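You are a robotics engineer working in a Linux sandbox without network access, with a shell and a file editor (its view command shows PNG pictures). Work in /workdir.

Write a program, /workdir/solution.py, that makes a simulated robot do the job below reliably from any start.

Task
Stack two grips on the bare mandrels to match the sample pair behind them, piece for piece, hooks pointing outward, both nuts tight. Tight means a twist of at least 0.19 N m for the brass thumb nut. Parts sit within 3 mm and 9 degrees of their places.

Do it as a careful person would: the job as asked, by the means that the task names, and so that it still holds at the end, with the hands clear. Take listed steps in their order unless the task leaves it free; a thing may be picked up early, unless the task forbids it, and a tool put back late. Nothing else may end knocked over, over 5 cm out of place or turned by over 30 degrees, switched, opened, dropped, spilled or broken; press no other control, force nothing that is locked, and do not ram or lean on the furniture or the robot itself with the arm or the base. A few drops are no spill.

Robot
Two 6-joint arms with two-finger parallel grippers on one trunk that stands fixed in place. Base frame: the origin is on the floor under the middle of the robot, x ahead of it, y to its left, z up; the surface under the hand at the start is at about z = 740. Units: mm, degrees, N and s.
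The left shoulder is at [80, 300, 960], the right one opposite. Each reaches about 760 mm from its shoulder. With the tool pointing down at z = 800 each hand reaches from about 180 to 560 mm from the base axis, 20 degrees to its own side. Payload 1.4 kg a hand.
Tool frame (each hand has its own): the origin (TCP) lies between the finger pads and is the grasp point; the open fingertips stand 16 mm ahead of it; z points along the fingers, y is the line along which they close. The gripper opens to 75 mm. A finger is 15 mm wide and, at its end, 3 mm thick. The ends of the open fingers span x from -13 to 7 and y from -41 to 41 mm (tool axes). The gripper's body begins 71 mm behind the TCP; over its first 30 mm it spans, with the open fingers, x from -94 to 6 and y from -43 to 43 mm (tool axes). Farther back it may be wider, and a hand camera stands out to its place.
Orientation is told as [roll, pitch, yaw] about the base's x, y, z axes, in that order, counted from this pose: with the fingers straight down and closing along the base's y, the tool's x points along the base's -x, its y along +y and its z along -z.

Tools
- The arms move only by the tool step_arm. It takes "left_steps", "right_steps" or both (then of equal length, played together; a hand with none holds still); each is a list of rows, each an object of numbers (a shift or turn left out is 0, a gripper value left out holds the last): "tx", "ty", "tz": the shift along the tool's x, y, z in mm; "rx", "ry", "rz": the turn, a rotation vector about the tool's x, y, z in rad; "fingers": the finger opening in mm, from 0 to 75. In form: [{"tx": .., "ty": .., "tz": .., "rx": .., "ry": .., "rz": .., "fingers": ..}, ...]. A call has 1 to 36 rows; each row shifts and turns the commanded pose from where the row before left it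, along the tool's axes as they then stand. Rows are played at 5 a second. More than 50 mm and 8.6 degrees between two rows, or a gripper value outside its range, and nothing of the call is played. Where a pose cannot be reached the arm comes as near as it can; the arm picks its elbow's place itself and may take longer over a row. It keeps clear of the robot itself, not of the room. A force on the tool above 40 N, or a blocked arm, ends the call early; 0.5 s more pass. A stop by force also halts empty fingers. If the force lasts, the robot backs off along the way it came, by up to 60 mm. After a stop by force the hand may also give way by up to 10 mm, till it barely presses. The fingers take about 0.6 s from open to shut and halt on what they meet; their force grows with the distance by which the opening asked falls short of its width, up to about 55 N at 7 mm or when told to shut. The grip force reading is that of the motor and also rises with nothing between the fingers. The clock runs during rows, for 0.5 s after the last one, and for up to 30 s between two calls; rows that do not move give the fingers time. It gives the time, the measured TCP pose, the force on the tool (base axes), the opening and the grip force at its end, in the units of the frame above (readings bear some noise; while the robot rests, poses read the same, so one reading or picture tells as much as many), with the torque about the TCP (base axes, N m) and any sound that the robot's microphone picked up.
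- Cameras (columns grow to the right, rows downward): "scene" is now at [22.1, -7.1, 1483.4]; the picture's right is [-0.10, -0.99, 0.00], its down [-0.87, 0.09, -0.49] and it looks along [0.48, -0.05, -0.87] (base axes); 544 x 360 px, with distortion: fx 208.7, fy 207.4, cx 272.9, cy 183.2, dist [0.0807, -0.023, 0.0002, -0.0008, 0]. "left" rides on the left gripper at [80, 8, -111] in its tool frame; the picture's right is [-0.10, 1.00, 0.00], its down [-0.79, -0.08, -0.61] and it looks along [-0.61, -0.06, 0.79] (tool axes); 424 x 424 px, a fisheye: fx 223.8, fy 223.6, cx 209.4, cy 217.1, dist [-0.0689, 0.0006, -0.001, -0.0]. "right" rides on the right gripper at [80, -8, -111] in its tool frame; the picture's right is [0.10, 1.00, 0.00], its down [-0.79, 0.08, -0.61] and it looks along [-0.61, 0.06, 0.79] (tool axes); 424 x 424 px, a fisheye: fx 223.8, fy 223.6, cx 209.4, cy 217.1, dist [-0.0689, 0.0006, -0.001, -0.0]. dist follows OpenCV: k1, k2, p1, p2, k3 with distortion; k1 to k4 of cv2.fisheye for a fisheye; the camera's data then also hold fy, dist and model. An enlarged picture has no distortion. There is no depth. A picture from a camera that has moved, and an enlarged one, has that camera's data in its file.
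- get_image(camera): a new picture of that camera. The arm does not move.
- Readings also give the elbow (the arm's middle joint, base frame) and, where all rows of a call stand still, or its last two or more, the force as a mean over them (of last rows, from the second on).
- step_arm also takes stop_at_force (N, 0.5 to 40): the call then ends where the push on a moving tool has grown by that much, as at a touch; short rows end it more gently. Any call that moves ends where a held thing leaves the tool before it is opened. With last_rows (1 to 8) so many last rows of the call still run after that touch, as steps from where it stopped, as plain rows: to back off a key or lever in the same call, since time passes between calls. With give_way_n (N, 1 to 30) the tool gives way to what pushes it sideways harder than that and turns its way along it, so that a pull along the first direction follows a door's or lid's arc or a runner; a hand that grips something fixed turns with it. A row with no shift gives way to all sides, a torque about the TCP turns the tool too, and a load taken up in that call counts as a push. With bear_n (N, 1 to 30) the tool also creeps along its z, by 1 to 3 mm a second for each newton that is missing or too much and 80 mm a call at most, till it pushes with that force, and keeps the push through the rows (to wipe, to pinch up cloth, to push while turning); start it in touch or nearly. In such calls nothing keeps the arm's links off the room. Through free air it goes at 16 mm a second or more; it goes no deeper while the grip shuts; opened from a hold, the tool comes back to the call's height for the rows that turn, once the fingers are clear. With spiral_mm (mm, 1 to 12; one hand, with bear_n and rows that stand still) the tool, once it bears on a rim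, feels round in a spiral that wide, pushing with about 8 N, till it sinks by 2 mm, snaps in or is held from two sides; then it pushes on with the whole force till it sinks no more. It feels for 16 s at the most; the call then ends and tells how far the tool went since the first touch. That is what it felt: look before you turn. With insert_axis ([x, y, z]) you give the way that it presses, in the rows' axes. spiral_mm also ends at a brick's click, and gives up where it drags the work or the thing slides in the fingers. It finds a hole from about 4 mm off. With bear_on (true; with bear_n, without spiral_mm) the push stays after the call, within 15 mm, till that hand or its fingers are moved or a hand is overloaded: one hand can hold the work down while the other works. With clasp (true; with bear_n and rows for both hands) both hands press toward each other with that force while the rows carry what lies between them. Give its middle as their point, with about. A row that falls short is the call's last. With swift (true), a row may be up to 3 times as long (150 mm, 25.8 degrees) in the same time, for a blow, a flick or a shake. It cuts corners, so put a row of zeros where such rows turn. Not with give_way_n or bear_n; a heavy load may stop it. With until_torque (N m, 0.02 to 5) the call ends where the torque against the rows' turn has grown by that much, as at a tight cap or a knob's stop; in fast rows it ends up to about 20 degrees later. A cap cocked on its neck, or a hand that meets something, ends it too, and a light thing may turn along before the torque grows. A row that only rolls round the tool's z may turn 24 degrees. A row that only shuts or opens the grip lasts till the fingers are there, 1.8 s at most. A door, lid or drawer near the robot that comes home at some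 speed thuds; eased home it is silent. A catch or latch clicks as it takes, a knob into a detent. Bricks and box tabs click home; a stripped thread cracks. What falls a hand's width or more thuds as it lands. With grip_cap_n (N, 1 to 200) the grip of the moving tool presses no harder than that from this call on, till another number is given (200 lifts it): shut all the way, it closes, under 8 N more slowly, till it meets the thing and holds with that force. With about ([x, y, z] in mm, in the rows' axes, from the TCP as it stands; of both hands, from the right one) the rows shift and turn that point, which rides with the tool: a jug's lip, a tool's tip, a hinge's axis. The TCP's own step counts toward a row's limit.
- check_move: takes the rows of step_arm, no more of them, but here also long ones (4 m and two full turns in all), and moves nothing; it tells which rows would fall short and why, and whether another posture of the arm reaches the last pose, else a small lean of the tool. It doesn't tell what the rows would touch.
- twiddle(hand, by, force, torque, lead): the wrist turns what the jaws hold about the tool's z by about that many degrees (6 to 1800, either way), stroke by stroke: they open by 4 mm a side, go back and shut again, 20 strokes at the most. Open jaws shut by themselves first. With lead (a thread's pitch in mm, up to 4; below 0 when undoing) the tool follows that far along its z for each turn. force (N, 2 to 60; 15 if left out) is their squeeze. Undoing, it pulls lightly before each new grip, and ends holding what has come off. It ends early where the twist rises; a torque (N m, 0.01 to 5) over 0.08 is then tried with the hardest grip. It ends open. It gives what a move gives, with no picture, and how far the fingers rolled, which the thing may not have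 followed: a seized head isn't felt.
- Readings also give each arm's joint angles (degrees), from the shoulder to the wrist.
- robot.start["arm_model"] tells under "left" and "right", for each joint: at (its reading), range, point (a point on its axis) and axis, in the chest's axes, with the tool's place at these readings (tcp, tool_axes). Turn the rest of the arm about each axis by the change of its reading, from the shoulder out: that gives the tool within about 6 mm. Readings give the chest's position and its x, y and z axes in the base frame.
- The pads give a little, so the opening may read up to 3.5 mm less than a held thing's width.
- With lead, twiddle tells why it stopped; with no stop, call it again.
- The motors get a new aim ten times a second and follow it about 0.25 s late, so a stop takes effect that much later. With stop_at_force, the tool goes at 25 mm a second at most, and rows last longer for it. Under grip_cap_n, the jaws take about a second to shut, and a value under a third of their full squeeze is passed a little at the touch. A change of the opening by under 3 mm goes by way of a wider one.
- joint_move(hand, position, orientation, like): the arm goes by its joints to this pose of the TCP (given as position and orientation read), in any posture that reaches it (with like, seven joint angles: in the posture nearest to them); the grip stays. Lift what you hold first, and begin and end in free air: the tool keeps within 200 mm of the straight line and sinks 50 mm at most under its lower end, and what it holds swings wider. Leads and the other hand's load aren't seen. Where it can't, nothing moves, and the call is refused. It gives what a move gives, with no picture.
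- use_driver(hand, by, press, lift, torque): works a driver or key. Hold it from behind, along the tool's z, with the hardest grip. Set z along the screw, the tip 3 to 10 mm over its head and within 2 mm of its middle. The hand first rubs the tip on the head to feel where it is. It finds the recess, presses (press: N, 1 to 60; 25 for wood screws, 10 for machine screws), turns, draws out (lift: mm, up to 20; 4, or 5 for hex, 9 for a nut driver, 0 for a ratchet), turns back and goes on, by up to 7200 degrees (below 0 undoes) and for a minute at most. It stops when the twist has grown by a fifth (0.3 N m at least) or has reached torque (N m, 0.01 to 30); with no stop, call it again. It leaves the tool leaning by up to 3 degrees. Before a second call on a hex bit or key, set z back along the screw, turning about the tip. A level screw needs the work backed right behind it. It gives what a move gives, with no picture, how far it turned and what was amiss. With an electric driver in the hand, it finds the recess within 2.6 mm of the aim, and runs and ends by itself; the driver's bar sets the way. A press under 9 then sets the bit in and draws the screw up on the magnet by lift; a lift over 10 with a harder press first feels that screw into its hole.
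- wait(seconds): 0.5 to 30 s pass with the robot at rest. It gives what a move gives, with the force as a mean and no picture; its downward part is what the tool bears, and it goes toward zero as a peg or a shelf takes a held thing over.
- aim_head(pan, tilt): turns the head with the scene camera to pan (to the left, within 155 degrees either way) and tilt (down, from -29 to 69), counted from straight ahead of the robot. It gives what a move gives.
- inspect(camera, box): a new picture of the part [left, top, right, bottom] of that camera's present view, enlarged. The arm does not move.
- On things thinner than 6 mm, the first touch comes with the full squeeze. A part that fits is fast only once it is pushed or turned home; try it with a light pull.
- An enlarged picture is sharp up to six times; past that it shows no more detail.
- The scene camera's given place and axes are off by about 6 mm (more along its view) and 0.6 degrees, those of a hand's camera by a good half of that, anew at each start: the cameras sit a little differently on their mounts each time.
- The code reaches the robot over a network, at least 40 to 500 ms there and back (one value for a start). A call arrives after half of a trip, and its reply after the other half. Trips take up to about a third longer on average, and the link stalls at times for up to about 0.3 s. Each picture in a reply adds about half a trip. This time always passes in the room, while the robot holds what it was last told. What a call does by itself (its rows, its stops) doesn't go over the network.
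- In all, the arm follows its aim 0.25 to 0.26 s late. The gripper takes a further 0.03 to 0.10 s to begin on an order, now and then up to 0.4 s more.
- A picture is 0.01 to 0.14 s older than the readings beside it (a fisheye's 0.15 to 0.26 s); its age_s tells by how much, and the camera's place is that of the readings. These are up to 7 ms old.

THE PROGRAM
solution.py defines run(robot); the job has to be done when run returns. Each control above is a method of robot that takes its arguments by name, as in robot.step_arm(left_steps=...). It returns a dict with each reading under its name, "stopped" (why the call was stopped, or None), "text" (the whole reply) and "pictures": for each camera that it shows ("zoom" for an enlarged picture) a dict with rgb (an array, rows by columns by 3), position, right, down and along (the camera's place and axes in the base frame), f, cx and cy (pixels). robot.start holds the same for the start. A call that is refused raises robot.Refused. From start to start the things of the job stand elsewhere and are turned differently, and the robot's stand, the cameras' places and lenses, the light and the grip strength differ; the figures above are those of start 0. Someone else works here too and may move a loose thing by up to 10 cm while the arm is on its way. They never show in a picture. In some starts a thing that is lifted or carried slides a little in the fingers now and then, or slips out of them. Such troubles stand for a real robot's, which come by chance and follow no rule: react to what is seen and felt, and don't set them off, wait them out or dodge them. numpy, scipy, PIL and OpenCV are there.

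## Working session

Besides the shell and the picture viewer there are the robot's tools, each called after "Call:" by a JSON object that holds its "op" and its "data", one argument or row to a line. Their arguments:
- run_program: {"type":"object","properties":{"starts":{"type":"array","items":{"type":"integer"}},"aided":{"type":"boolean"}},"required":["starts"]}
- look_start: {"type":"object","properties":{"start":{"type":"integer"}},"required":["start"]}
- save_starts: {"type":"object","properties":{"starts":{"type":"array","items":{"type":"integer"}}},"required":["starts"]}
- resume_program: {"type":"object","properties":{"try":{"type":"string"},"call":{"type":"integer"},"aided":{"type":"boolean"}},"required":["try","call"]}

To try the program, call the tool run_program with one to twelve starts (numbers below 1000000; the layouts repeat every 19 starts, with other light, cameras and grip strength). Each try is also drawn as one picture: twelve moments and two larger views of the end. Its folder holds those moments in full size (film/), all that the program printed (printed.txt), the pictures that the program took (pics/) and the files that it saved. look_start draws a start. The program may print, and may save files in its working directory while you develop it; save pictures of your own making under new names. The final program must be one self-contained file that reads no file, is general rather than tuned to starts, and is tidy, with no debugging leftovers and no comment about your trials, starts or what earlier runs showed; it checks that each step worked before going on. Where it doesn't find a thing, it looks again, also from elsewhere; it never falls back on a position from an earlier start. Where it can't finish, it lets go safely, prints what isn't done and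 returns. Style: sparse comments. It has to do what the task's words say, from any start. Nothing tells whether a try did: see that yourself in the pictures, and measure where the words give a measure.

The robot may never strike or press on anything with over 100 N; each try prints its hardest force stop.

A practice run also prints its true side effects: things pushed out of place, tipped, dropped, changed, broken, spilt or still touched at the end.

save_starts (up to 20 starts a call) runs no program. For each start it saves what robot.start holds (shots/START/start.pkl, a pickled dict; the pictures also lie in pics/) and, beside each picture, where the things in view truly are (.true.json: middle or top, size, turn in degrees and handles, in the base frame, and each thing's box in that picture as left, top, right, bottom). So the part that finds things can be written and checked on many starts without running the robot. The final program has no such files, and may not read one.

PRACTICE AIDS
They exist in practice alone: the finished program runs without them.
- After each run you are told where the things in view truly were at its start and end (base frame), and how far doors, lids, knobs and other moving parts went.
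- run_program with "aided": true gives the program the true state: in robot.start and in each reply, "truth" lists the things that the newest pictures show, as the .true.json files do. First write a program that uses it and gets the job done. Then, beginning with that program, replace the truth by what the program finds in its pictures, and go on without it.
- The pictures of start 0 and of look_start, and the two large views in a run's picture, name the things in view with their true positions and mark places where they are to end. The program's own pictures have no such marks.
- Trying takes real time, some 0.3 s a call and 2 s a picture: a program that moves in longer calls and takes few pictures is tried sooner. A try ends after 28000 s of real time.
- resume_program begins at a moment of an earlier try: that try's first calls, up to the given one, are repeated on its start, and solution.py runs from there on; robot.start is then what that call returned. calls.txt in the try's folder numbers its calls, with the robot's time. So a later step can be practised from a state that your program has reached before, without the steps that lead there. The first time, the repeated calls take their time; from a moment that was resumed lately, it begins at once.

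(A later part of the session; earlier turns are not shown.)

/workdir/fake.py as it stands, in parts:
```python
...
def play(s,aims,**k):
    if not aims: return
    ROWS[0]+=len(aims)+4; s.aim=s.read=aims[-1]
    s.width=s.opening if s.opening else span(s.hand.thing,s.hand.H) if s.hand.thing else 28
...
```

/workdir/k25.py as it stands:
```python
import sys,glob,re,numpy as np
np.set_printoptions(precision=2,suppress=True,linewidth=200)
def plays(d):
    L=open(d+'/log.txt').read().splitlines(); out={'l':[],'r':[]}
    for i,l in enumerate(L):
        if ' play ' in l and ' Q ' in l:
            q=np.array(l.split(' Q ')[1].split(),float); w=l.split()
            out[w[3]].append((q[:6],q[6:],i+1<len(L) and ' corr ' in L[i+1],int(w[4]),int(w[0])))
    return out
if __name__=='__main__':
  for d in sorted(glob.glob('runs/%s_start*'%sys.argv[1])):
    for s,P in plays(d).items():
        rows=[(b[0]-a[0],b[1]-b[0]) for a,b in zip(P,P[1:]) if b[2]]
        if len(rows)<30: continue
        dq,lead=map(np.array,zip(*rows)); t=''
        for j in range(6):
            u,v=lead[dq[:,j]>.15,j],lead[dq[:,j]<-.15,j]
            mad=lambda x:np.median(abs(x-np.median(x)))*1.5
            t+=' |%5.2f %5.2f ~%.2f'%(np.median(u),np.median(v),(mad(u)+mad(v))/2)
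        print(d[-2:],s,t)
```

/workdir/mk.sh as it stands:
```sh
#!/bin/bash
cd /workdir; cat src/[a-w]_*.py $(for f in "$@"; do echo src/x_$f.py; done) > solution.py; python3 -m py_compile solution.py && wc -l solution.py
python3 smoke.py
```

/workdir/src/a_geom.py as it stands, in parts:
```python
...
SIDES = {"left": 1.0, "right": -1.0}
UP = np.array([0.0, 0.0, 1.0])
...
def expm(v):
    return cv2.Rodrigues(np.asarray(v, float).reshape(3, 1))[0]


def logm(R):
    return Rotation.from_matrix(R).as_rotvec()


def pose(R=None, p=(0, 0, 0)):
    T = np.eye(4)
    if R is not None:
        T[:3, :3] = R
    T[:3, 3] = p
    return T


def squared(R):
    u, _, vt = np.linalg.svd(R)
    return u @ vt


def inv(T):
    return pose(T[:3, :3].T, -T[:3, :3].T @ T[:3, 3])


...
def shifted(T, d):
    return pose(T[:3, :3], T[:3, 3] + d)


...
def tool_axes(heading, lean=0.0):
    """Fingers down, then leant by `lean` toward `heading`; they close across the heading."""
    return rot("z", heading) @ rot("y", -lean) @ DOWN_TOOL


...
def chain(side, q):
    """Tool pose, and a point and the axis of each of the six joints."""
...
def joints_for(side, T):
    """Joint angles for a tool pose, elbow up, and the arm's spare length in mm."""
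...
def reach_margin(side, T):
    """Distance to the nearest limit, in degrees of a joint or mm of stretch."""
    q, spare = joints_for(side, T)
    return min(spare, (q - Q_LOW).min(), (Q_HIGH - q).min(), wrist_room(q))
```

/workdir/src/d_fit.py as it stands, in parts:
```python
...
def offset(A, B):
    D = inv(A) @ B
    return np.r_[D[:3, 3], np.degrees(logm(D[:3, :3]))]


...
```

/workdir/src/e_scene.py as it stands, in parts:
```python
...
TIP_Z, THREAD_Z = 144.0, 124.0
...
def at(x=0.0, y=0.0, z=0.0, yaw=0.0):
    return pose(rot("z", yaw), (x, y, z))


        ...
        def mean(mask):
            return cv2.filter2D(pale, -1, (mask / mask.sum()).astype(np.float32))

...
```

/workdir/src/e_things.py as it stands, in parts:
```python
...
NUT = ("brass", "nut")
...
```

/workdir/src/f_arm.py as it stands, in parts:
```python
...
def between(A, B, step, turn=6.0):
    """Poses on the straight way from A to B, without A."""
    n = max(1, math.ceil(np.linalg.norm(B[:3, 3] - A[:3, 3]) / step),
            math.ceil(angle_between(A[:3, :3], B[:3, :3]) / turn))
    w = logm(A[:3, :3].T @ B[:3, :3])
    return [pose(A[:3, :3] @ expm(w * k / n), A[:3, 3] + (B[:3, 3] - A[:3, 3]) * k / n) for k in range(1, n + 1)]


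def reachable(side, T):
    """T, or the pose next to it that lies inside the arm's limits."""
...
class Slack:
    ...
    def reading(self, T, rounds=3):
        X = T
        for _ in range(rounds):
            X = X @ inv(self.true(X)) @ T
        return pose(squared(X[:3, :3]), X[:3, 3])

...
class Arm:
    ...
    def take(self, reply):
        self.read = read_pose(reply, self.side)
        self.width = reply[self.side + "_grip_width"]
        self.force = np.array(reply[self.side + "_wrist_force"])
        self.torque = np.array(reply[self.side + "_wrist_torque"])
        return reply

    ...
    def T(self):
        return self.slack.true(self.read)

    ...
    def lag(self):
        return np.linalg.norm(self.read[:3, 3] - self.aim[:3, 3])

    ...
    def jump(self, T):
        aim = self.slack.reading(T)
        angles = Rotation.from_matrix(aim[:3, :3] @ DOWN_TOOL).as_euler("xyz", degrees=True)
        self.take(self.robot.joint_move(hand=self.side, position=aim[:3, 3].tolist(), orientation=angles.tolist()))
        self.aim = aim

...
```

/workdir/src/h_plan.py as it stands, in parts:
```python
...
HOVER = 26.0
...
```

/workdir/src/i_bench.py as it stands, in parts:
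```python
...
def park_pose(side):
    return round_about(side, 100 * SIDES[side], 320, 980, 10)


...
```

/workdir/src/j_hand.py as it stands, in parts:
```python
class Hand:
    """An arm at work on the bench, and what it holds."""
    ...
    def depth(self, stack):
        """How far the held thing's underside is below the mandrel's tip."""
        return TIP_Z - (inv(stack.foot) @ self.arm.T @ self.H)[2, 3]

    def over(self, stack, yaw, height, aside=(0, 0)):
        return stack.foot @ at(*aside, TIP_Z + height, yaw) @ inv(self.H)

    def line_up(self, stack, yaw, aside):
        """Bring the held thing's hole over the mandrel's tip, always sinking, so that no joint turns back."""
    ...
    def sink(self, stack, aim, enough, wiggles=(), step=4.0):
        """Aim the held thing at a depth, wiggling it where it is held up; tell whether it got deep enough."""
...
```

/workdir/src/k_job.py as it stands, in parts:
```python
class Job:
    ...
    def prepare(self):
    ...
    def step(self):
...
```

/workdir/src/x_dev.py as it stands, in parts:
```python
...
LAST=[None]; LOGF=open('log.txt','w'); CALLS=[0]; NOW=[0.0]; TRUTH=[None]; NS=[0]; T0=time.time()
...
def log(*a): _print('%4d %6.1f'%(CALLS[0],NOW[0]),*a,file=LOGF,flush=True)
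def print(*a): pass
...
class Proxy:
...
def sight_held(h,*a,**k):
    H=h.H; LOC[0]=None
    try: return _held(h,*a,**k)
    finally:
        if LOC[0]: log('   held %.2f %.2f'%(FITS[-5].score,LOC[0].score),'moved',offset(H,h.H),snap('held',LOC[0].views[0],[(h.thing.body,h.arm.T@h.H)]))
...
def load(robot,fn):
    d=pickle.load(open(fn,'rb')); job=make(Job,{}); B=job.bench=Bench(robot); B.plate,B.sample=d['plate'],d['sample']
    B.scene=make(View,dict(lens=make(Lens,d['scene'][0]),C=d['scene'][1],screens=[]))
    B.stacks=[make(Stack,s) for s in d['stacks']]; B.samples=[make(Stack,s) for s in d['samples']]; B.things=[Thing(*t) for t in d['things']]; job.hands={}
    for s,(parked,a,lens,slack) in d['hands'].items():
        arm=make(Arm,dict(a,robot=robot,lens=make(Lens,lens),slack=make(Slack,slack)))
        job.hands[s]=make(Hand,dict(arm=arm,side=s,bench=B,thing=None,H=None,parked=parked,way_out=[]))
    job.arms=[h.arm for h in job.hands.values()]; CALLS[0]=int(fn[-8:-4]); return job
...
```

```bash
cd /workdir; cat > k26.py <<'E'
import sys,glob,re,numpy as np
def vec(s): return np.array([float(v) for v in re.findall(r'\[([^\]]*)\]',s)[0].split()])
for d in sorted(glob.glob('runs/%s_start*'%sys.argv[1])):
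    L=open(d+'/log.txt').read().splitlines(); R={}
    for l in L:
        if ' play ' in l: arm=l.split()[3]
        if 'THREAD' in l: name=l.split()[-2]; side=l.split()[-1]
        if 'sink from' in l: v=vec(l)
        if 'sunk' in l and v[2]>-3.5 and name!='nut':
            w=vec(l); R.setdefault(arm+side[0],[]).append((v[1],w[1],'True' in l))
    for k,r in R.items():
        print(d[-2:],k,'ok',' '.join('%.1f>%.1f'%a[:2] for a in sorted(r) if a[2]),' X',' '.join('%.1f'%a[1] for a in sorted(r,key=lambda a:a[1]) if not a[2]))
E
python3 k26.py 027
```

```text
29 ll ok -0.0>-0.3 0.2>0.2 0.6>0.1 1.4>0.9 1.7>0.7 2.1>1.4  X -3.5 2.2
29 rr ok -1.9>0.3 -1.5>-0.7 -0.3>0.6 -0.1>0.6 0.1>-0.5 0.4>-0.9 1.6>1.2  X 2.3 2.9 3.2 3.7
30 ll ok -1.4>-1.1 -0.9>0.4 -0.3>0.2 -0.1>0.0 0.4>0.8 0.7>-0.2 0.7>0.2 1.6>0.2  X -1.8 -1.4 -0.6
30 rr ok -1.1>-0.6 -0.9>-1.2 -0.3>-0.9 0.1>-0.3 0.6>-0.4 1.9>0.3 2.1>0.5  X -2.1
31 ll ok 0.1>0.7 0.7>0.8 0.9>2.6 1.7>0.8 1.7>1.4 2.2>0.8 2.4>1.3 3.5>2.5  X -3.3 -2.0 -1.5 -1.4 -0.4 0.1 0.3 0.6 1.1 1.2 1.9 2.2 2.7
31 rr ok -2.9>-0.8 -2.3>-0.4 -2.1>-0.5 -1.8>-1.3 -0.8>-0.5 0.2>0.1 0.3>0.2  X -3.6 -3.5 -3.3 -3.2 -3.0 -2.5 -2.4 -2.0
33 ll ok -0.7>-0.1 -0.6>0.3 -0.5>0.1 0.6>-0.6 1.3>-0.2  X 1.4
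34 ll ok -1.0>-0.2 0.4>0.3 0.5>-0.1 0.8>0.1 1.1>0.8 1.2>1.5 1.5>-0.3  X -1.7
34 rr ok -1.5>-0.5 -1.0>-0.4 -0.9>-0.6 -0.2>-0.3 -0.2>0.0 -0.1>-0.4 -0.0>-0.0  X -0.5
34 rl ok -1.0>-0.3  X 
35 ll ok 0.2>-1.4 0.4>-0.0 0.6>0.4 0.6>0.4 0.6>0.9 1.3>0.7 1.5>0.8 2.9>0.5  X -6.7 -2.7 -2.1 -0.1 0.3 0.7 1.1 1.2 1.2 1.6 1.6 1.7 1.7 1.9 2.3 2.5 2.5 2.6 2.7 2.8 2.8 3.0 3.7 3.9 4.1 4.5 4.5
35 rr ok -0.8>0.4 -0.0>0.7 0.2>0.3 1.6>1.3 1.8>1.0  X 1.9 3.5 3.6 4.1 4.7 4.8 5.2 5.5 6.1 6.7 7.4
35 lr ok -1.7>-0.5  X -4.4 -3.0 -2.6 -1.9
```

```bash
cd /workdir; cat > src/x_exp.py <<'E'
def profiles(robot):
    job=Job(robot); rng=np.random.default_rng(1); data=[]
    for h in job.hands.values(): h.arm.jump(park_pose(h.side))
    for side,head in (('left',-60),('right',-20)):
        arm=job.hands[side].arm; s=SIDES[side]
        T0=pose(tool_axes(head,25),[470,150*s,925]); arm.jump(pose(T0[:3,:3],[400,200*s,980])); arm.play(between(arm.aim,T0,20))
        log('Q0',joints_for(side,T0),reach_margin(side,T0))
        w=np.array([.15,.5,.35,.35,.3,.3])*[1,1,-1,1,1,1]
        for rep in range(7):
            for prof in range(5):
                for z in (20,15,10,5,0):
                    G=shifted(T0,[*rng.uniform(-2,2,2),z]); A=arm.aim; mix=lambda t:pose(G[:3,:3],A[:3,3]+t*(G-A)[:3,3]); q=joints_for(side,G)[0]
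                    amps=(1.8,-1.4,1.1,-.8,.55,-.3,0)
                    P=[[G],[mix(t) for t in (.25,.5,.75,1)],[mix(t) for t in (.2,.45,.65,.8,.9,.96,.99,1)],
                       [mix(.5),G]+[chain(side,q+a*w)[0] for a in amps],[mix(.5),G]+[chain(side,q+a*w)[0] for a in amps for _ in (0,1)]][prof]
                    arm.play(P); r=LAST[0]; data.append((side,prof,z,arm.aim,arm.read,r[side+'_joint angles'],arm.force))
        arm.jump(pose(T0[:3,:3],[400,200*s,980])); arm.jump(park_pose(side))
    pickle.dump(data,open('prof.pkl','wb'))
def old_correct(self,T,step=6.0,**options):
    want=self.slack.reading(T)
    aim=pose(squared(want[:3,:3]@self.read[:3,:3].T@self.aim[:3,:3]),self.aim[:3,3]+want[:3,3]-self.read[:3,3])
    return self.play(between(self.aim,aim,step),**options)
def spirals(robot):
    Arm.correct=old_correct
    job=Job(robot); job.prepare(); Job.clear_early=lambda j:False; _lower=Hand.lower_onto; N=[0]
    def lower(h,stack,yaw,depth,aside):
        arm=h.arm; where=lambda:offset(stack.foot@at(z=TIP_Z),arm.T@h.H)
        for k,off in enumerate((3,-3,3,-3)):
            h.line_up(stack,yaw,(0,off)); log('SP before',h.thing.name,k,where()); t0=NOW[0]
            if k<2:
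                row=dict(fingers=0.); ax=(arm.T[:3,:3].T@-UP).tolist()
                r=arm.take(robot.step_arm(**{h.side+'_steps':[row]*2},bear_n=5,spiral_mm=6,insert_axis=ax))
                log('SP spiral',where(),'%.0fs'%(NOW[0]-t0),arm.force,r['stopped'],'|',r['text'][:260].replace('\n',' '))
                arm.aim=arm.read
            else:
                h.sink(stack,11,5); down=arm.aim; s=-np.sign(off)
                if h.depth(stack)<5:
                    for a,b in ((0,4),(4,8),(8,12)):
                        arm.play([shifted(down,stack.foot[:3,1]*s*y) for y in np.arange(a+1,b+1)]); log('SP sweep',b,where(),arm.force)
                        if h.depth(stack)>5: break
            if h.thing.kind==NUT and h.depth(stack)>5: return True
            h.way_out=[h.over(stack,yaw,HOVER)]; arm.play(between(arm.aim,shifted(arm.aim,(h.depth(stack)+HOVER)*UP),6)); log('SP out',where(),'lag',arm.read[:3,3]-arm.aim[:3,3])
            arm.jump(h.over(stack,yaw,HOVER)); h.sight_held()
        N[0]+=1
        return _lower(h,stack,yaw,depth,aside)
    Hand.lower_onto=lower
    for k in range(6):
        if N[0]>=2: break
        job.step()
    for s in job.bench.stacks: s.kinds=s.kinds[:s.count]+[NUT]; s.seat=lambda k:128; s.tight=True
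    for k in range(4):
        if all(not s.wanted for s in job.bench.stacks): break
        job.step()
def run(robot):
    robot=Proxy(robot); n=int(os.getcwd().split('start')[-1]) if 'start' in os.getcwd() else 0
    global save; save=lambda j:0
    try: (profiles if n in (35,30) else spirals)(robot)
    except Exception: log('CRASH',traceback.format_exc())
E
./mk.sh dev exp
```

```text
2037 solution.py
undefined: set()
unknown attrs: set()
smoke ok
```

Call:
{"op": "run_program", "data": {
  "starts": [35,30,31,29],
  "aided": true
}}

```text
start 35: the program ran to its end; ended at 782 s after 360 calls; force stops 0; side effects: none; picture: runs/028_start35/film.png
truly, at the start (base frame, mm): brass ferrule middle [542.0, 451.0, 748.0], turned -128.0 degrees; black horn ring middle [417.0, 194.0, 744.0], turned 139.0 degrees; white bone ring middle [618.0, 24.0, 744.0], turned 108.0 degrees; dark grip block middle [388.0, -39.0, 760.0], turned 38.0 degrees; white bone ring middle [602.0, -265.0, 744.0], turned 146.0 degrees; black horn ring middle [400.0, 285.0, 744.0], turned -35.0 degrees; dark hooked pommel middle [376.0, 553.0, 756.0], turned 178.0 degrees; brass end ring middle [493.0, -148.0, 744.0], turned -161.0 degrees; steel ferrule middle [413.0, 106.0, 748.0], turned 108.0 degrees; red resin ring middle [512.0, -68.0, 744.0], turned -101.0 degrees; pale grip block middle [334.0, 355.0, 754.0], turned 143.0 degrees; black horn ring middle [346.0, 104.0, 744.0], turned 44.0 degrees; pale grip block middle [546.0, 283.0, 754.0], turned -173.0 degrees; red resin ring middle [307.0, -91.0, 744.0], turned -39.0 degrees; pale hooked pommel middle [489.0, 360.0, 756.0], turned -89.0 degrees; brass thumb nut middle [382.0, -282.0, 746.0],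 turned -97.0 degrees
truly, at the end (base frame, mm): brass ferrule middle [542.0, 451.0, 748.0], turned -128.0 degrees; black horn ring middle [417.0, 194.0, 744.0], turned 139.0 degrees; white bone ring middle [618.0, 24.0, 744.0], turned 108.0 degrees; dark grip block middle [388.0, -39.0, 760.0], turned 38.0 degrees; white bone ring middle [602.0, -265.0, 744.0], turned 146.0 degrees; black horn ring middle [400.0, 285.0, 744.0], turned -35.0 degrees; dark hooked pommel middle [376.0, 553.0, 756.0], turned 178.0 degrees; brass end ring middle [493.0, -148.0, 744.0], turned -161.0 degrees; steel ferrule middle [413.0, 106.0, 748.0], turned 108.0 degrees; red resin ring middle [512.0, -68.0, 744.0], turned -101.0 degrees; pale grip block middle [334.0, 355.0, 754.0], turned 143.0 degrees; black horn ring middle [346.0, 104.0, 744.0], turned 44.0 degrees; pale grip block middle [546.0, 283.0, 754.0], turned -173.0 degrees; red resin ring middle [307.0, -91.0, 744.0], turned -39.0 degrees; pale hooked pommel middle [489.0, 360.0, 756.0], turned -89.0 degrees; brass thumb nut middle [382.0, -282.0, 746.0], turned -97.0 degrees

start 30: the program ran to its end; ended at 779 s after 360 calls; force stops 0; side effects: none; picture: runs/028_start30/film.png
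truly, at the start (base frame, mm): brass ferrule middle [435.0, 330.0, 748.0], turned 167.0 degrees; black horn ring middle [547.0, 146.0, 744.0], turned -160.0 degrees; white bone ring middle [362.0, -43.0, 744.0], turned 180.0 degrees; dark grip block middle [412.0, -274.0, 760.0], turned -174.0 degrees; white bone ring middle [533.0, -231.0, 744.0], turned 100.0 degrees; black horn ring middle [477.0, 404.0, 744.0], turned -163.0 degrees; dark hooked pommel middle [565.0, -112.0, 756.0], turned 109.0 degrees; brass end ring middle [546.0, 42.0, 744.0], turned 90.0 degrees; steel ferrule middle [586.0, 273.0, 748.0], turned 52.0 degrees; red resin ring middle [397.0, -117.0, 744.0], turned -92.0 degrees; black horn ring middle [595.0, -468.0, 744.0], turned 17.0 degrees; pale grip block middle [402.0, 96.0, 754.0], turned 11.0 degrees; red resin ring middle [350.0, -394.0, 744.0], turned 57.0 degrees; pale hooked pommel middle [428.0, 193.0, 756.0], turned 12.0 degrees; brass thumb nut middle [600.0, -238.0, 746.0], turned -85.0 degrees; brass thumb nut middle [577.0, -335.0, 746.0], turned 4.0 degrees
truly, at the end (base frame, mm): brass ferrule middle [435.0, 330.0, 748.0], turned 167.0 degrees; black horn ring middle [547.0, 146.0, 744.0], turned -160.0 degrees; white bone ring middle [362.0, -43.0, 744.0], turned 180.0 degrees; dark grip block middle [412.0, -274.0, 760.0], turned -174.0 degrees; white bone ring middle [533.0, -231.0, 744.0], turned 100.0 degrees; black horn ring middle [477.0, 404.0, 744.0], turned -163.0 degrees; dark hooked pommel middle [565.0, -112.0, 756.0], turned 109.0 degrees; brass end ring middle [546.0, 42.0, 744.0], turned 90.0 degrees; steel ferrule middle [586.0, 273.0, 748.0], turned 52.0 degrees; red resin ring middle [397.0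, -117.0, 744.0], turned -92.0 degrees; pale grip block middle [759.0, 259.0, 754.0], turned -115.0 degrees; black horn ring middle [595.0, -468.0, 744.0], turned 17.0 degrees; pale grip block middle [402.0, 96.0, 754.0], turned 11.0 degrees; red resin ring middle [350.0, -394.0, 744.0], turned 57.0 degrees; pale hooked pommel middle [428.0, 193.0, 756.0], turned 12.0 degrees; brass thumb nut middle [600.0, -238.0, 746.0], turned -85.0 degrees

start 31: the program ran to its end; ended at 346 s after 198 calls; force stops 0; side effects: none; picture: runs/028_start31/film.png
truly, at the start (base frame, mm): brass ferrule middle [376.0, 9.0, 748.0], turned -68.0 degrees; black horn ring middle [418.0, -143.0, 744.0], turned -164.0 degrees; dark grip block middle [342.0, -230.0, 760.0], turned -179.0 degrees; white bone ring middle [430.0, -325.0, 744.0], turned 113.0 degrees; black horn ring middle [393.0, 444.0, 744.0], turned -30.0 degrees; dark hooked pommel middle [311.0, 73.0, 756.0], turned 77.0 degrees; brass end ring middle [716.0, -270.0, 744.0], turned -118.0 degrees; steel ferrule middle [595.0, 218.0, 748.0], turned 74.0 degrees; red resin ring middle [525.0, -278.0, 744.0], turned -143.0 degrees; pale grip block middle [448.0, 335.0, 754.0], turned -132.0 degrees; black horn ring middle [401.0, -454.0, 744.0], turned 175.0 degrees; pale grip block middle [314.0, 328.0, 754.0], turned 31.0 degrees; red resin ring middle [421.0, -74.0, 744.0], turned -62.0 degrees; pale hooked pommel middle [491.0, 178.0, 756.0], turned 51.0 degrees; brass thumb nut middle [421.0, -221.0, 746.0], turned -97.0 degrees; brass thumb nut middle [595.0, -312.0, 746.0], turned -2.0 degrees
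truly, at the end (base frame, mm): brass ferrule middle [495.0, 60.0, 764.0], turned -90.0 degrees; black horn ring middle [418.0, -143.0, 744.0], turned -164.0 degrees; white bone ring middle [578.0, 72.0, 744.0], turned -170.0 degrees; dark grip block middle [342.0, -230.0, 760.0], turned -179.0 degrees; white bone ring middle [430.0, -325.0, 744.0], turned 113.0 degrees; black horn ring middle [393.0, 444.0, 744.0], turned -30.0 degrees; dark hooked pommel middle [311.0, 73.0, 756.0], turned 77.0 degrees; brass end ring middle [716.0, -270.0, 744.0], turned -118.0 degrees; steel ferrule middle [595.0, 218.0, 748.0], turned 74.0 degrees; red resin ring middle [525.0, -278.0, 744.0], turned -143.0 degrees; pale grip block middle [448.0, 335.0, 754.0], turned -132.0 degrees; pale grip block middle [314.0, 328.0, 754.0], turned 31.0 degrees; red resin ring middle [421.0, -74.0, 744.0], turned -62.0 degrees; pale hooked pommel middle [491.0, 178.0, 756.0], turned 51.0 degrees; brass thumb nut middle [421.0, -221.0, 746.0], turned -97.0 degrees; brass thumb nut middle [572.0, -76.0, 746.0], turned 11.0 degrees

start 29: the program ran to its end; ended at 542 s after 338 calls; force stops 0; side effects: none; picture: runs/028_start29/film.png
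truly, at the start (base frame, mm): brass ferrule middle [599.0, 227.0, 748.0], turned -68.0 degrees; black horn ring middle [567.0, -236.0, 744.0], turned 108.0 degrees; white bone ring middle [350.0, 171.0, 744.0], turned 106.0 degrees; dark grip block middle [334.0, -76.0, 760.0], turned -10.0 degrees; white bone ring middle [462.0, -228.0, 744.0], turned -94.0 degrees; black horn ring middle [461.0, 296.0, 744.0], turned -8.0 degrees; dark hooked pommel middle [422.0, 70.0, 756.0], turned 77.0 degrees; brass end ring middle [290.0, -262.0, 744.0], turned -39.0 degrees; steel ferrule middle [682.0, 239.0, 748.0], turned 68.0 degrees; red resin ring middle [530.0, -349.0, 744.0], turned -105.0 degrees; pale grip block middle [543.0, 370.0, 754.0], turned 5.0 degrees; black horn ring middle [613.0, -22.0, 744.0], turned 21.0 degrees; pale grip block middle [455.0, 180.0, 754.0], turned 0.0 degrees; red resin ring middle [580.0, 68.0, 744.0], turned -177.0 degrees; pale hooked pommel middle [283.0, 261.0, 756.0], turned 22.0 degrees; brass thumb nut middle [644.0, -279.0, 746.0], turned -122.0 degrees
truly, at the end (base frame, mm): brass ferrule middle [495.0, 110.0, 764.0], turned -90.0 degrees; black horn ring middle [567.0, -236.0, 744.0], turned 108.0 degrees; white bone ring middle [350.0, 171.0, 744.0], turned 106.0 degrees; dark grip block middle [334.0, -76.0, 760.0], turned -10.0 degrees; white bone ring middle [462.0, -228.0, 744.0], turned -94.0 degrees; black horn ring middle [495.0, 110.0, 776.0], turned -90.0 degrees; dark hooked pommel middle [422.0, 70.0, 756.0], turned 77.0 degrees; brass end ring middle [290.0, -262.0, 744.0], turned -39.0 degrees; steel ferrule middle [682.0, 239.0, 748.0], turned 68.0 degrees; red resin ring middle [530.0, -349.0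, 744.0], turned -105.0 degrees; pale grip block middle [543.0, 370.0, 754.0], turned 5.0 degrees; black horn ring middle [613.0, -22.0, 744.0], turned 21.0 degrees; pale grip block middle [455.0, 180.0, 754.0], turned 0.0 degrees; red resin ring middle [580.0, 68.0, 744.0], turned -177.0 degrees; pale hooked pommel middle [283.0, 261.0, 756.0], turned 22.0 degrees; brass thumb nut middle [495.0, 110.0, 896.0], turned -3.0 degrees
```

```bash
cd /workdir; export OMP_NUM_THREADS=1; cat > k27.py <<'E'
from dev import *
for n in (35,30):
    D=pickle.load(open('runs/028_start%d/prof.pkl'%n,'rb'))
    for side in SIDES:
        for prof in range(5):
            R=[d for d in D if d[0]==side and d[1]==prof and d[2]<20]
            e=np.array([d[4][:3,3]-d[3][:3,3] for d in R]); q=np.array([joints_for(side,d[4])[0]-joints_for(side,d[3])[0] for d in R])
            print(n,side[0],prof,'mean',e.mean(0).round(1),'sd',e.std(0).round(1),'qsd',q.std(0))
print(D[5][4][:3,3],D[5][5])
E
python3 k27.py; grep -h -E "SP |CRASH|Error" runs/028_start29/log.txt | sed -E 's/ +/ /g; s/\[ /[/g' | cut -c1-130 | head -50
```

```text
35 l 0 mean [-1.3  0.2  1. ] sd [0.8 1.1 2.3] qsd [0.14 0.28 0.23 0.21 0.19 0.23]
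35 l 1 mean [-1.5 -0.3  0.6] sd [0.8 0.9 1.7] qsd [0.12 0.27 0.28 0.22 0.18 0.19]
35 l 2 mean [-1.7 -0.1  1.3] sd [0.8 0.7 1.7] qsd [0.08 0.24 0.31 0.23 0.15 0.16]
35 l 3 mean [-1.3 -0.5 -0.1] sd [0.7 0.9 1.1] qsd [0.1  0.15 0.25 0.24 0.2  0.15]
35 l 4 mean [-1.3 -0.3  0.1] sd [0.8 0.8 1. ] qsd [0.1  0.15 0.26 0.23 0.18 0.18]
35 r 0 mean [1.1 0.3 1.6] sd [1.1 0.9 2.1] qsd [0.12 0.32 0.52 0.34 0.26 0.17]
35 r 1 mean [1.2 0.4 2.9] sd [1.1 0.8 2.1] qsd [0.13 0.26 0.53 0.34 0.26 0.18]
35 r 2 mean [1.3 0.3 2.1] sd [1.1 0.7 2.4] qsd [0.14 0.27 0.53 0.35 0.27 0.16]
35 r 3 mean [1.7 0.1 1.2] sd [0.9 0.8 1.6] qsd [0.12 0.19 0.51 0.34 0.18 0.14]
35 r 4 mean [1.9 0.6 1.9] sd [0.8 0.8 1.6] qsd [0.12 0.22 0.5  0.37 0.19 0.12]
30 l 0 mean [-1.2 -0.2  1.3] sd [0.7 0.7 2.2] qsd [0.15 0.4  0.3  0.25 0.28 0.22]
30 l 1 mean [-1.7 -0.3  0.7] sd [0.7 0.6 1.6] qsd [0.1  0.29 0.29 0.23 0.26 0.17]
30 l 2 mean [-1.6 -0.   1.3] sd [0.6 0.7 1.6] qsd [0.09 0.25 0.27 0.25 0.23 0.2 ]
30 l 3 mean [-1.5 -0.4  0. ] sd [0.7 0.6 1.1] qsd [0.09 0.16 0.24 0.21 0.17 0.15]
30 l 4 mean [-1.4 -0.4 -0.1] sd [0.6 0.6 0.8] qsd [0.09 0.09 0.19 0.21 0.18 0.16]
30 r 0 mean [1.6 0.5 2. ] sd [1.3 1.  2. ] qsd [0.14 0.29 0.45 0.23 0.19 0.18]
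30 r 1 mean [1.4 0.7 2.8] sd [0.9 1.1 1.9] qsd [0.16 0.29 0.45 0.25 0.21 0.16]
30 r 2 mean [1.4 0.5 2.3] sd [0.9 0.7 2.2] qsd [0.12 0.28 0.39 0.25 0.2  0.15]
30 r 3 mean [1.5 0.4 1.4] sd [0.8 0.9 1.2] qsd [0.14 0.24 0.48 0.31 0.17 0.08]
30 r 4 mean [1.8 0.5 1.6] sd [0.7 0.9 1.4] qsd [0.13 0.18 0.42 0.3  0.16 0.12]
[469.9 149.3 942.5] [17.4, 26.7, 0.0, 80.2, 54.3, 73.2, -39.7]
 51 97.0 SP before brass ferrule 0 [-0.8 2.3 4.7 -0.3 0.1 0. ]
 52 110.0 SP spiral [-0.5 -0.2 -72.5 -0.6 1. -0.2] 13s [1.1 0.4 0. ] None | t: 110.0 left_position: [493.9, 114.2, 845.2] left_ori
 53 113.9 SP out [-1. 2.1 17.3 0.2 0.7 -0.2] lag [-1.4 0.2 -8.6]
 63 119.8 SP before brass ferrule 1 [0.6 -3.3 0.6 -0.1 -0.5 -0. ]
 64 137.6 SP spiral [-2. -4. -2.8 -3.3 0.9 1.1] 18s [1.9 1.4 9.3] None | t: 137.6 left_position: [497.6, 113.7, 915.3] left_orient
 65 139.3 SP out [-8.1 5.7 -0.2 -0.7 -0.2 0.1] lag [-8.7 -6.4 -25.8]
 76 145.7 SP before brass ferrule 2 [-1. 2.8 3.7 -0.2 0.2 -0.1]
 78 149.3 SP out [0. 2.7 24.5 -0.4 0.3 -0.1] lag [-1.7 0.1 -2.7]
 89 155.7 SP before brass ferrule 3 [0.8 -3.7 1.4 -0.1 -0.1 -0.1]
 91 158.5 SP sweep 4 [-0.4 -3.1 -1.7 -1.5 0.5 -0.2] [1.3 0.4 4. ]
 92 159.8 SP sweep 8 [-0.9 -2.5 -1.5 -2.3 0.7 -0.3] [1.9 0.3 3.5]
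 93 161.2 SP sweep 12 [-1.5 -1.9 -1.8 -2.9 0.9 -0.4] [2.9 -1.3 2.8]
 94 162.8 SP out [0.5 7.4 17.1 -0.6 0.3 -0.1] lag [0.5 0.7 0.3]
 129 205.0 SP before black ring 0 [-1.6 4.1 0.2 0.1 -0.1 -0.1]
 130 218.6 SP spiral [-1.6 -0.3 -70.9 -1.2 1.5 -0.2] 14s [2.7 -0.8 0.4] None | t: 218.6 left_position: [493.7, 110.8, 847.9] left_
 131 222.5 SP out [-1. 2.6 17.5 0.4 0.8 0.1] lag [-1.7 1.3 -8.3]
 141 228.0 SP before black ring 1 [0.9 -3.2 0.8 -0.1 -0.1 -0. ]
 142 246.4 SP spiral [-1.5 -3.5 -2.8 -5.4 2.1 0.5] 18s [2.8 2.2 8.3] None | t: 246.4 left_position: [496.1, 111.2, 915.7] left_ori
 143 248.0 SP out [-2.3 13.3 -0. -1. 0.3 -0.1] lag [-15.2 -1.3 -25.7]
 154 254.4 SP before black ring 2 [0.6 3. 1.1 -0.1 0. -0.1]
 156 257.1 SP sweep 4 [-0.2 0.5 -1.9 -0.7 0.3 0.3] [1.5 -1.5 1.4]
 157 258.5 SP sweep 8 [-0.5 -1. -10.5 0.3 -0.1 0.2] [-3.4 0.8 0. ]
 158 260.5 SP out [-0.2 -3.7 26.9 -0.5 0.2 0.2] lag [-2.1 -1.2 1.3]
 168 266.8 SP before black ring 3 [-0.7 -3.2 1. 0.1 0.1 0.1]
 170 269.5 SP sweep 4 [-1.5 -4.4 -0.9 -1.6 0.9 0.2] [8.6 -1.5 5. ]
 171 270.9 SP sweep 8 [-2.9 -3.5 -1.2 -2.2 1.2 -0. ] [2.3 -0.3 3.7]
 172 272.3 SP sweep 12 [-3.6 -3.1 -1.4 -2.7 1.3 -0.1] [3. -0.6 2.6]
 173 273.9 SP out [-1. 9. 16.4 -0.1 0.5 0.1] lag [-0.1 0. 0. ]
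 194 287.7 SP before black ring 0 [0.4 4.3 2.1 0.4 -0. 0.1]
 195 299.7 SP spiral [-3. 0.6 -70.5 -1.3 0.6 -0.2] 12s [1.3 0.8 -0.1] None | t: 299.7 left_position: [493.2, 108.7, 847.7] left_or
 196 303.7 SP out [-6.3 2.1 19.3 -0.5 0.4 -0.3] lag [-0.9 -2.3 -6.6]
 207 310.5 SP before black ring 1 [0.5 -3.6 1.4 -0.2 0. -0.1]
 208 328.7 SP spiral [-1.7 -4.3 -2.4 -5.4 2.3 0.5] 18s [2.6 0.5 6.4] None | t: 328.7 left_position: [496.5, 111.5, 916.0] left_ori
 209 330.3 SP out [0.7 13. 2.9 -0.7 0.7 0.2] lag [-15.6 2. -22.7]
 220 337.6 SP before black ring 2 [-0.6 1.8 3.6 -0.6 -0. 0.1]
 222 341.0 SP out [-0.5 0.5 25.7 -0.9 0.4 -0.2] lag [1.1 0.9 1.6]
 232 347.0 SP before black ring 3 [0.5 -1.5 -0.2 0.1 -0.1 -0.2]
 234 349.8 SP sweep 4 [-1. -2. -1.5 -1.5 0.5 -0.2] [3.6 -1. 4.4]
 235 351.2 SP sweep 8 [-0.8 -2. -1.5 -2.1 0.7 -0.3] [2.4 -0.5 5. ]
 236 352.6 SP sweep 12 [-1.4 -1.5 -1.6 -2.6 0.9 -0.3] [1.6 -0.1 2.4]
 237 354.1 SP out [0.8 7. 18. -0.3 0.1 -0.2] lag [1.3 0.2 1.4]
 274 407.7 SP before brass nut 0 [1.1 2.3 1.3 -0.6 0.6 135. ]
 275 425.1 SP spiral [3.5 5.9 -0.5 12.1 -5.8 136. ] 17s [3.2 2.5 5.2] None | t: 425.1 left_position: [6.6, 622.1, 975.3] left_orie
 276 426.7 SP out [26.8 -22.5 -12.5 0.8 0.4 135.5] lag [-25.3 -21.6 -37.8]
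 286 433.1 SP before brass nut 1 [-0.3 -2.1 3.1 0.2 -0.3 135.2]
 287 451.7 SP spiral [-2. -1.8 -12.2 10. -6.2 134.4] 19s [6. 2.4 7. ] None | t: 451.7 left_position: [6.4, 622.0, 975.5] left_orie
 332 518.3 SP before brass nut 0 [-0.9 3.4 1.2 -0.1 0.1 29.7]
 333 536.3 SP spiral [-1.6 1.6 -12.9 0.5 -1.5 29.4] 18s [-7. 3.9 10.2] None | t: 536.3 left_position: [489.6, 105.9, 905.0] left_o
 338 542.3 CRASH Traceback (most recent call last):
```

```bash
cd /workdir; export OMP_NUM_THREADS=1; cat > k28.py <<'E'
from dev import *
np.set_printoptions(precision=2,suppress=True,linewidth=200,formatter={'float':'{:5.2f}'.format})
D=pickle.load(open('runs/028_start30/prof.pkl','rb'))
R=[d for d in D if d[0]=='right']
qa=np.array([joints_for('right',d[3])[0] for d in R]); qr=np.array([np.delete(d[5],2) for d in R]); qp=np.array([joints_for('right',d[4])[0] for d in R])
print(qa[0],'pose-joint',(qp-qr).mean(0),(qp-qr).std(0))
for i in list(range(10,25))+list(range(35,50)):
    print(R[i][1],'%2d'%R[i][2],'dq',qa[i]-qa[i-1],'lag',qp[i]-qa[i],R[i][4][:3,3]-R[i][3][:3,3])
E
python3 k28.py
```

```text
[23.07 26.50 79.97 54.72 106.77 40.27] pose-joint [-0.00 -0.00  0.00  0.00 -0.00 -0.00] [ 0.04  0.05  0.07  0.07  0.05  0.04]
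2 20 dq [ 0.03 -0.43 -3.93  4.37  0.01  0.03] lag [-0.03  0.27  0.09 -0.12 -0.19 -0.14] [-0.12  0.20 -2.40]
2 15 dq [-0.13 -0.21  1.45 -1.28 -0.04 -0.13] lag [ 0.03  0.41 -0.43  0.58 -0.15  0.00] [-0.82  0.39 -1.20]
2 10 dq [-0.03  0.41  0.54 -0.96 -0.01 -0.03] lag [ 0.00  0.08 -0.31  0.39 -0.13  0.05] [-0.37  0.29  0.70]
2  5 dq [ 0.37 -0.03  1.17 -1.04  0.12  0.36] lag [-0.17  0.24 -0.47  0.47 -0.21 -0.18] [ 0.31 -0.76  0.30]
2  0 dq [-0.19  0.55  0.34 -0.94 -0.06 -0.19] lag [-0.02 -0.21 -0.55  0.77 -0.15 -0.01] [-0.57  0.07  3.70]
3 20 dq [ 0.13 -0.63 -3.64  4.30  0.04  0.13] lag [-0.14 -0.02  0.28 -0.26  0.00 -0.21] [ 0.17 -1.18 -1.10]
3 15 dq [-0.08  0.47  0.45 -0.94 -0.03 -0.08] lag [-0.06 -0.10  0.03  0.06 -0.01 -0.24] [-0.25 -0.72  0.50]
3 10 dq [-0.12 -0.64  2.08 -1.48 -0.04 -0.12] lag [-0.07 -0.03  0.00  0.01 -0.02 -0.07] [ 0.11 -0.51  0.20]
3  5 dq [ 0.03  0.32  0.66 -0.98  0.01  0.03] lag [-0.01 -0.09  0.10  0.01  0.18 -0.10] [-0.24 -0.86  0.20]
3  0 dq [-0.23 -0.18  1.42 -1.30 -0.08 -0.23] lag [-0.01  0.14 -0.10  0.02 -0.10 -0.08] [ 0.20  0.30 -0.50]
4 20 dq [ 0.23  0.00 -4.57  4.63  0.07  0.22] lag [-0.00  0.00  0.21 -0.13 -0.06  0.02] [-0.41  0.04 -1.00]
4 15 dq [ 0.20  0.13  0.94 -1.01  0.06  0.20] lag [-0.17  0.09 -0.16 -0.18  0.03 -0.14] [ 1.76 -0.85  0.30]
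4 10 dq [-0.36 -0.17  1.40 -1.33 -0.11 -0.35] lag [-0.10  0.11 -0.11  0.02  0.01 -0.17] [ 0.58 -0.70 -0.20]
4  5 dq [-0.00  0.52  0.38 -0.90 -0.00 -0.00] lag [-0.04  0.07  0.13 -0.08  0.14  0.00] [-0.06 -0.77 -1.10]
4  0 dq [ 0.02 -0.39  1.72 -1.32  0.01  0.02] lag [-0.03  0.10 -0.27  0.07  0.19 -0.06] [ 1.11 -0.45  0.70]
2 20 dq [ 0.24 -0.40 -3.98  4.45  0.08  0.24] lag [-0.07  0.49 -0.30  0.04  0.11 -0.08] [ 1.17 -0.46 -2.00]
2 15 dq [ 0.19 -0.05  1.21 -1.10  0.06  0.19] lag [-0.16  0.61 -1.11  0.86  0.10 -0.13] [ 1.53 -1.03  0.70]
2 10 dq [-0.08 -0.08  1.26 -1.20 -0.02 -0.08] lag [-0.07  0.65 -0.93  0.81  0.13 -0.00] [ 0.87 -0.65 -0.50]
2  5 dq [-0.05  0.02  1.11 -1.15 -0.02 -0.05] lag [-0.04  0.57 -0.79  0.76  0.15  0.03] [ 0.46 -0.57 -0.60]
2  0 dq [-0.18  0.27  0.75 -1.07 -0.06 -0.18] lag [-0.03  0.37 -0.70  0.55  0.25  0.13] [ 1.07 -0.53  0.60]
3 20 dq [ 0.19 -0.52 -3.81  4.38  0.06  0.19] lag [-0.07  0.25 -0.12 -0.12  0.16 -0.15] [ 1.20 -0.68 -1.00]
3 15 dq [ 0.15  0.39  0.56 -0.91  0.05  0.15] lag [-0.12  0.29 -0.66  0.40  0.04 -0.10] [ 1.41 -0.60  1.00]
3 10 dq [-0.16  0.14  0.94 -1.12 -0.05 -0.16] lag [-0.19 -0.05 -0.34  0.32  0.08 -0.19] [ 0.73 -1.65  1.90]
3  5 dq [-0.23  0.15  0.92 -1.14 -0.08 -0.23] lag [-0.03  0.28 -0.40  0.29  0.19 -0.07] [ 0.72 -0.59 -0.10]
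3  0 dq [ 0.26 -0.43  1.77 -1.26  0.09  0.26] lag [-0.07  0.09 -0.30 -0.05  0.17 -0.14] [ 1.78 -0.47  1.00]
4 20 dq [ 0.08 -0.32 -4.10  4.44  0.02  0.08] lag [-0.03  0.18 -0.61  0.30  0.16 -0.15] [ 1.45 -0.22  1.70]
4 15 dq [-0.31  0.27  0.75 -1.11 -0.10 -0.31] lag [ 0.01  0.16 -0.50  0.24  0.35 -0.02] [ 1.41 -0.43  1.40]
4 10 dq [ 0.19  0.38  0.58 -0.90  0.06  0.18] lag [-0.07  0.28 -0.97  0.51  0.11 -0.11] [ 2.24 -0.03  2.60]
4  5 dq [ 0.25  0.01  1.12 -1.06  0.08  0.24] lag [-0.15  0.23 -0.32  0.29  0.07 -0.44] [ 0.51 -1.47 -0.20]
4  0 dq [-0.45  0.21  0.84 -1.18 -0.14 -0.44] lag [-0.05  0.28 -0.86  0.66  0.25 -0.11] [ 1.38 -0.68  2.00]
```

```bash
cd /workdir; export OMP_NUM_THREADS=1; cat > k29.py <<'E'
from dev import *
np.set_printoptions(formatter={'float':'{:4.1f}'.format})
for n in (30,35):
  D=pickle.load(open('runs/028_start%d/prof.pkl'%n,'rb'))
  for side in SIDES:
    R=[d for d in D if d[0]==side]; E=np.array([np.r_[d[4][:3,3]-d[3][:3,3],10*np.degrees(logm(d[4][:3,:3]@d[3][:3,:3].T))] for d in R]).reshape(7,25,6)[:,15:]
    print(n,side,'x',E.mean(1)[:,0],'y',E.mean(1)[:,1],'z',E.mean(1)[:,2],'| within',(E-E.mean(1,keepdims=True)).std((0,1)))
from k25 import plays
for n in (35,31):
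  for s,P in plays('runs/027_start%d'%n).items():
    E=np.array([chain(dict(l='left',r='right')[s],p[0])[0][:3,3]-chain(dict(l='left',r='right')[s],p[1])[0][:3,3] for p in P])
    C=np.array([np.median(e,0) for e in np.array_split(E,8)]); print(n,s,'x',C[:,0],'y',C[:,1],'z',C[:,2])
E
python3 k29.py
```

```text
30 left x [-0.8 -1.3 -1.0 -1.4 -1.4 -1.7 -2.2] y [-0.7 -0.9 -0.6 -0.6  0.2  0.1 -0.1] z [ 0.2 -0.1  0.3 -0.6 -0.4 -0.1  0.4] | within [ 0.5  0.5  0.9  0.9  1.1  1.0]
30 right x [ 0.3  1.3  2.0  1.9  1.5  2.3  2.1] y [-0.6 -0.7  0.3  0.4  1.1  1.0  1.5] z [-0.2  1.0  0.7  0.9  1.6  2.0  3.8] | within [ 0.5  0.5  0.8  0.9  1.3  0.8]
35 left x [-0.7 -1.3 -1.1 -0.8 -1.3 -1.7 -2.0] y [-0.9 -0.9 -0.9  0.3 -0.4  0.2  0.0] z [ 0.4  0.2 -0.7 -0.4 -0.4  0.2  0.8] | within [ 0.6  0.6  0.9  0.9  1.1  1.0]
35 right x [ 0.4  1.5  2.3  2.3  1.8  2.2  2.3] y [-0.7 -0.6  0.3  0.3  0.9  0.8  1.0] z [-0.2  0.6  0.6  1.3  1.5  2.3  3.8] | within [ 0.5  0.5  1.2  1.0  1.2  1.1]
35 l x [-1.54 -2.25 -2.13 -1.54 -1.5  -1.36 -1.12  0.57] y [ 2.09  3.65  2.44  0.08  0.19  1.67  0.58 -0.91] z [-0.09  0.87  1.6  -0.85  1.31  1.71  1.79  1.09]
35 r x [0.14 1.6  2.49 2.87 3.64 2.55 1.34 1.19] y [-0.24 -0.58 -0.59  0.17  0.25  0.13  0.59 -1.12] z [ 0.34 -2.5  -1.19 -4.13 -3.21 -4.62 -2.66 -1.45]
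31 l x [ 0.16  0.07 -0.2  -0.8  -1.78 -2.16 -0.78  0.71] y [ 0.22  0.62  1.59  0.22  0.35  0.5  -0.4  -0.3 ] z [0.9  1.07 0.46 3.55 2.75 2.81 0.63 0.46]
31 r x [-0.41 -2.23 -3.44 -2.95 -0.07 -1.    1.01  1.77] y [ 1.32  1.56  1.09  0.68 -0.36 -0.28 -3.18  0.28] z [ 1.14  1.49  1.62  0.9   0.57 -0.18  1.46 -0.03]
```

```bash
cd /workdir; export OMP_NUM_THREADS=1; sed -n 20,21p runs/028_start30/calls.txt | cut -c1-200; cat > k30.py <<'E'
from dev import *
def replay(dt,dr,each):
    rng=np.random.default_rng(1); out=[]
    for side,head in (('left',-60),('right',-20)):
        s=SIDES[side]; T0=pose(tool_axes(head,25),[470,150*s,925]); aim=pose(T0[:3,:3],[400,200*s,980]); sim=aim
        def play(P):
            nonlocal aim,sim
            for goal in P:
                for T in between(aim,reachable(side,goal),48.,8.3):
                    D=inv(aim)@T; aim=T; t,r=D[:3,3],logm(D[:3,:3])
                    sim=sim@pose(expm(np.round(r/dr)*dr),np.round(t/dt)*dt)
        play(between(aim,T0,20)); w=np.array([.15,.5,.35,.35,.3,.3])*[1,1,-1,1,1,1]
        for rep in range(7):
            for prof in range(5):
                for z in (20,15,10,5,0):
                    G=shifted(T0,[*rng.uniform(-2,2,2),z]); A=aim; mix=lambda t:pose(G[:3,:3],A[:3,3]+t*(G-A)[:3,3]); q=joints_for(side,G)[0]
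                    amps=(1.8,-1.4,1.1,-.8,.55,-.3,0)
                    play([[G],[mix(t) for t in (.25,.5,.75,1)],[mix(t) for t in (.2,.45,.65,.8,.9,.96,.99,1)],[mix(.5),G]+[chain(side,q+a*w)[0] for a in amps],[mix(.5),G]+[chain(side,q+a*w)[0] for a in amps for _ in (0,1)]][prof]); out.append(sim)
    return np.array(out)
D=pickle.load(open('runs/028_start30/prof.pkl','rb')); R=np.array([d[4] for d in D]); m=np.array([d[1]>=3 for d in D])
for dt,dr in ((1e-6,1e-9),(.1,1e-9),(.1,1e-3),(.1,1e-4),(.01,1e-3),(.5,1e-9),(1,1e-9),(1e-6,1e-2)):
    S=replay(dt,dr,0); e=(R-S)[m][:,:3,3]; print(dt,dr,e[:70].std(0),e[70:].std(0))
E
python3 k30.py
```

```text
20 33.7 s step_arm
21 36.1 s step_arm
1e-06 1e-09 [0.65 0.64 0.95] [0.78 0.91 1.44]
0.1 1e-09 [0.51 0.53 0.9 ] [0.44 0.49 0.9 ]
0.1 0.001 [0.55 0.57 0.89] [0.6  0.5  0.91]
0.1 0.0001 [0.51 0.53 0.9 ] [0.44 0.49 0.9 ]
0.01 0.001 [0.71 0.68 0.96] [0.83 0.92 1.44]
0.5 1e-09 [4.31 5.44 3.96] [3.53 8.89 3.41]
1 1e-09 [15.18 26.6  21.06] [11.57  1.73  5.82]
1e-06 0.01 [1.45 2.33 1.3 ] [1.08 4.51 2.54]
```

```bash
cd /workdir; export OMP_NUM_THREADS=1; sed -i '/^for dt,dr in/,$d' k30.py; cat > k31.py <<'E'
from k30 import *
np.set_printoptions(formatter={'float':'{:5.2f}'.format})
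S=replay(.1,1e-9,0)
for n in (30,35):
  D=pickle.load(open('runs/028_start%d/prof.pkl'%n,'rb')); prof=np.array([d[1] for d in D])
  qa=np.array([joints_for(d[0],s)[0] for d,s in zip(D,S)]); qr=np.array([(joints_for(d[0],d[4])[0]+np.delete(d[5],2))/2 for d in D]); lag=qr-qa; E=np.array([d[4][:3,3]-s[:3,3] for d,s in zip(D,S)])
  pre=np.roll(qr,1,0)-qa; ok=np.arange(350)%175>0
  for p in range(5):
    m=(prof==p)&ok
    if p>2: print(n,p,'lag mean',lag[m].mean(0),'sd',lag[m].std(0),'E',E[m].std(0)); continue
    W=[];R=[]
    for j in range(6):
        w=min(np.arange(0,.8,.02),key=lambda w:np.std(lag[m,j]-np.clip(pre[m,j],-w,w))); W.append(w); R.append(lag[:,j]-np.clip(pre[:,j],-w,w))
    R=np.array(R).T; e=np.array([chain(D[i][0],qa[i]+R[i])[0][:3,3]-chain(D[i][0],qa[i])[0][:3,3] for i in np.where(m)[0]])
    print(n,p,'w',np.array(W),'res',R[m].std(0),'E',e.std(0))
D=pickle.load(open('runs/028_start35/prof.pkl','rb'))
for i in range(60,66): print('pre',pre[i],'lag',lag[i])
E
python3 k31.py
```

```text
30 0 w [ 0.08  0.50  0.32  0.34  0.60  0.62] res [ 0.11  0.12  0.29  0.27  0.04  0.11] E [ 0.65  0.82  1.20]
30 1 w [ 0.10  0.46  0.28  0.30  0.68  0.46] res [ 0.10  0.09  0.26  0.25  0.03  0.09] E [ 0.48  0.82  1.20]
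30 2 w [ 0.08  0.44  0.24  0.32  0.54  0.50] res [ 0.07  0.08  0.27  0.27  0.02  0.07] E [ 0.46  0.55  1.12]
30 3 lag mean [ 0.10  0.06 -0.01  0.06  0.25  0.09] sd [ 0.10  0.16  0.25  0.23  0.17  0.18] E [ 0.49  0.53  0.95]
30 4 lag mean [ 0.12  0.06  0.01  0.03  0.26  0.12] sd [ 0.08  0.17  0.30  0.28  0.18  0.18] E [ 0.46  0.49  0.84]
35 0 w [ 0.10  0.42  0.32  0.36  0.46  0.26] res [ 0.10  0.10  0.30  0.26  0.04  0.09] E [ 0.69  0.75  1.26]
35 1 w [ 0.08  0.46  0.26  0.30  0.42  0.54] res [ 0.09  0.11  0.29  0.23  0.03  0.07] E [ 0.58  0.69  1.21]
35 2 w [ 0.08  0.34  0.22  0.32  0.40  0.52] res [ 0.07  0.06  0.24  0.19  0.03  0.05] E [ 0.59  0.54  1.05]
35 3 lag mean [ 0.09  0.07 -0.01  0.04  0.24  0.12] sd [ 0.09  0.16  0.31  0.27  0.19  0.17] E [ 0.58  0.62  1.01]
35 4 lag mean [ 0.08  0.05 -0.03  0.05  0.25  0.14] sd [ 0.09  0.19  0.36  0.31  0.18  0.18] E [ 0.53  0.57  1.12]
pre [ 0.22  0.35  3.05 -3.58  0.23  0.19] lag [ 0.11  0.37  0.14 -0.17  0.18  0.14]
pre [-0.12  0.05 -0.55  0.90  0.11 -0.08] lag [-0.02  0.06 -0.57  0.91  0.11 -0.03]
pre [-0.05  0.23 -1.96  2.15  0.09 -0.06] lag [ 0.03  0.21 -0.45  0.54  0.09 -0.06]
pre [-0.12  0.35 -1.78  1.77  0.05 -0.21] lag [-0.03  0.37 -1.03  1.00  0.04 -0.22]
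pre [ 0.05  0.09 -1.74  1.97  0.07 -0.14] lag [-0.01  0.05 -0.67  0.69  0.13 -0.11]
pre [ 0.15  0.49  3.25 -3.71  0.18  0.05] lag [ 0.22  0.09 -0.37  0.25  0.19  0.12]
```

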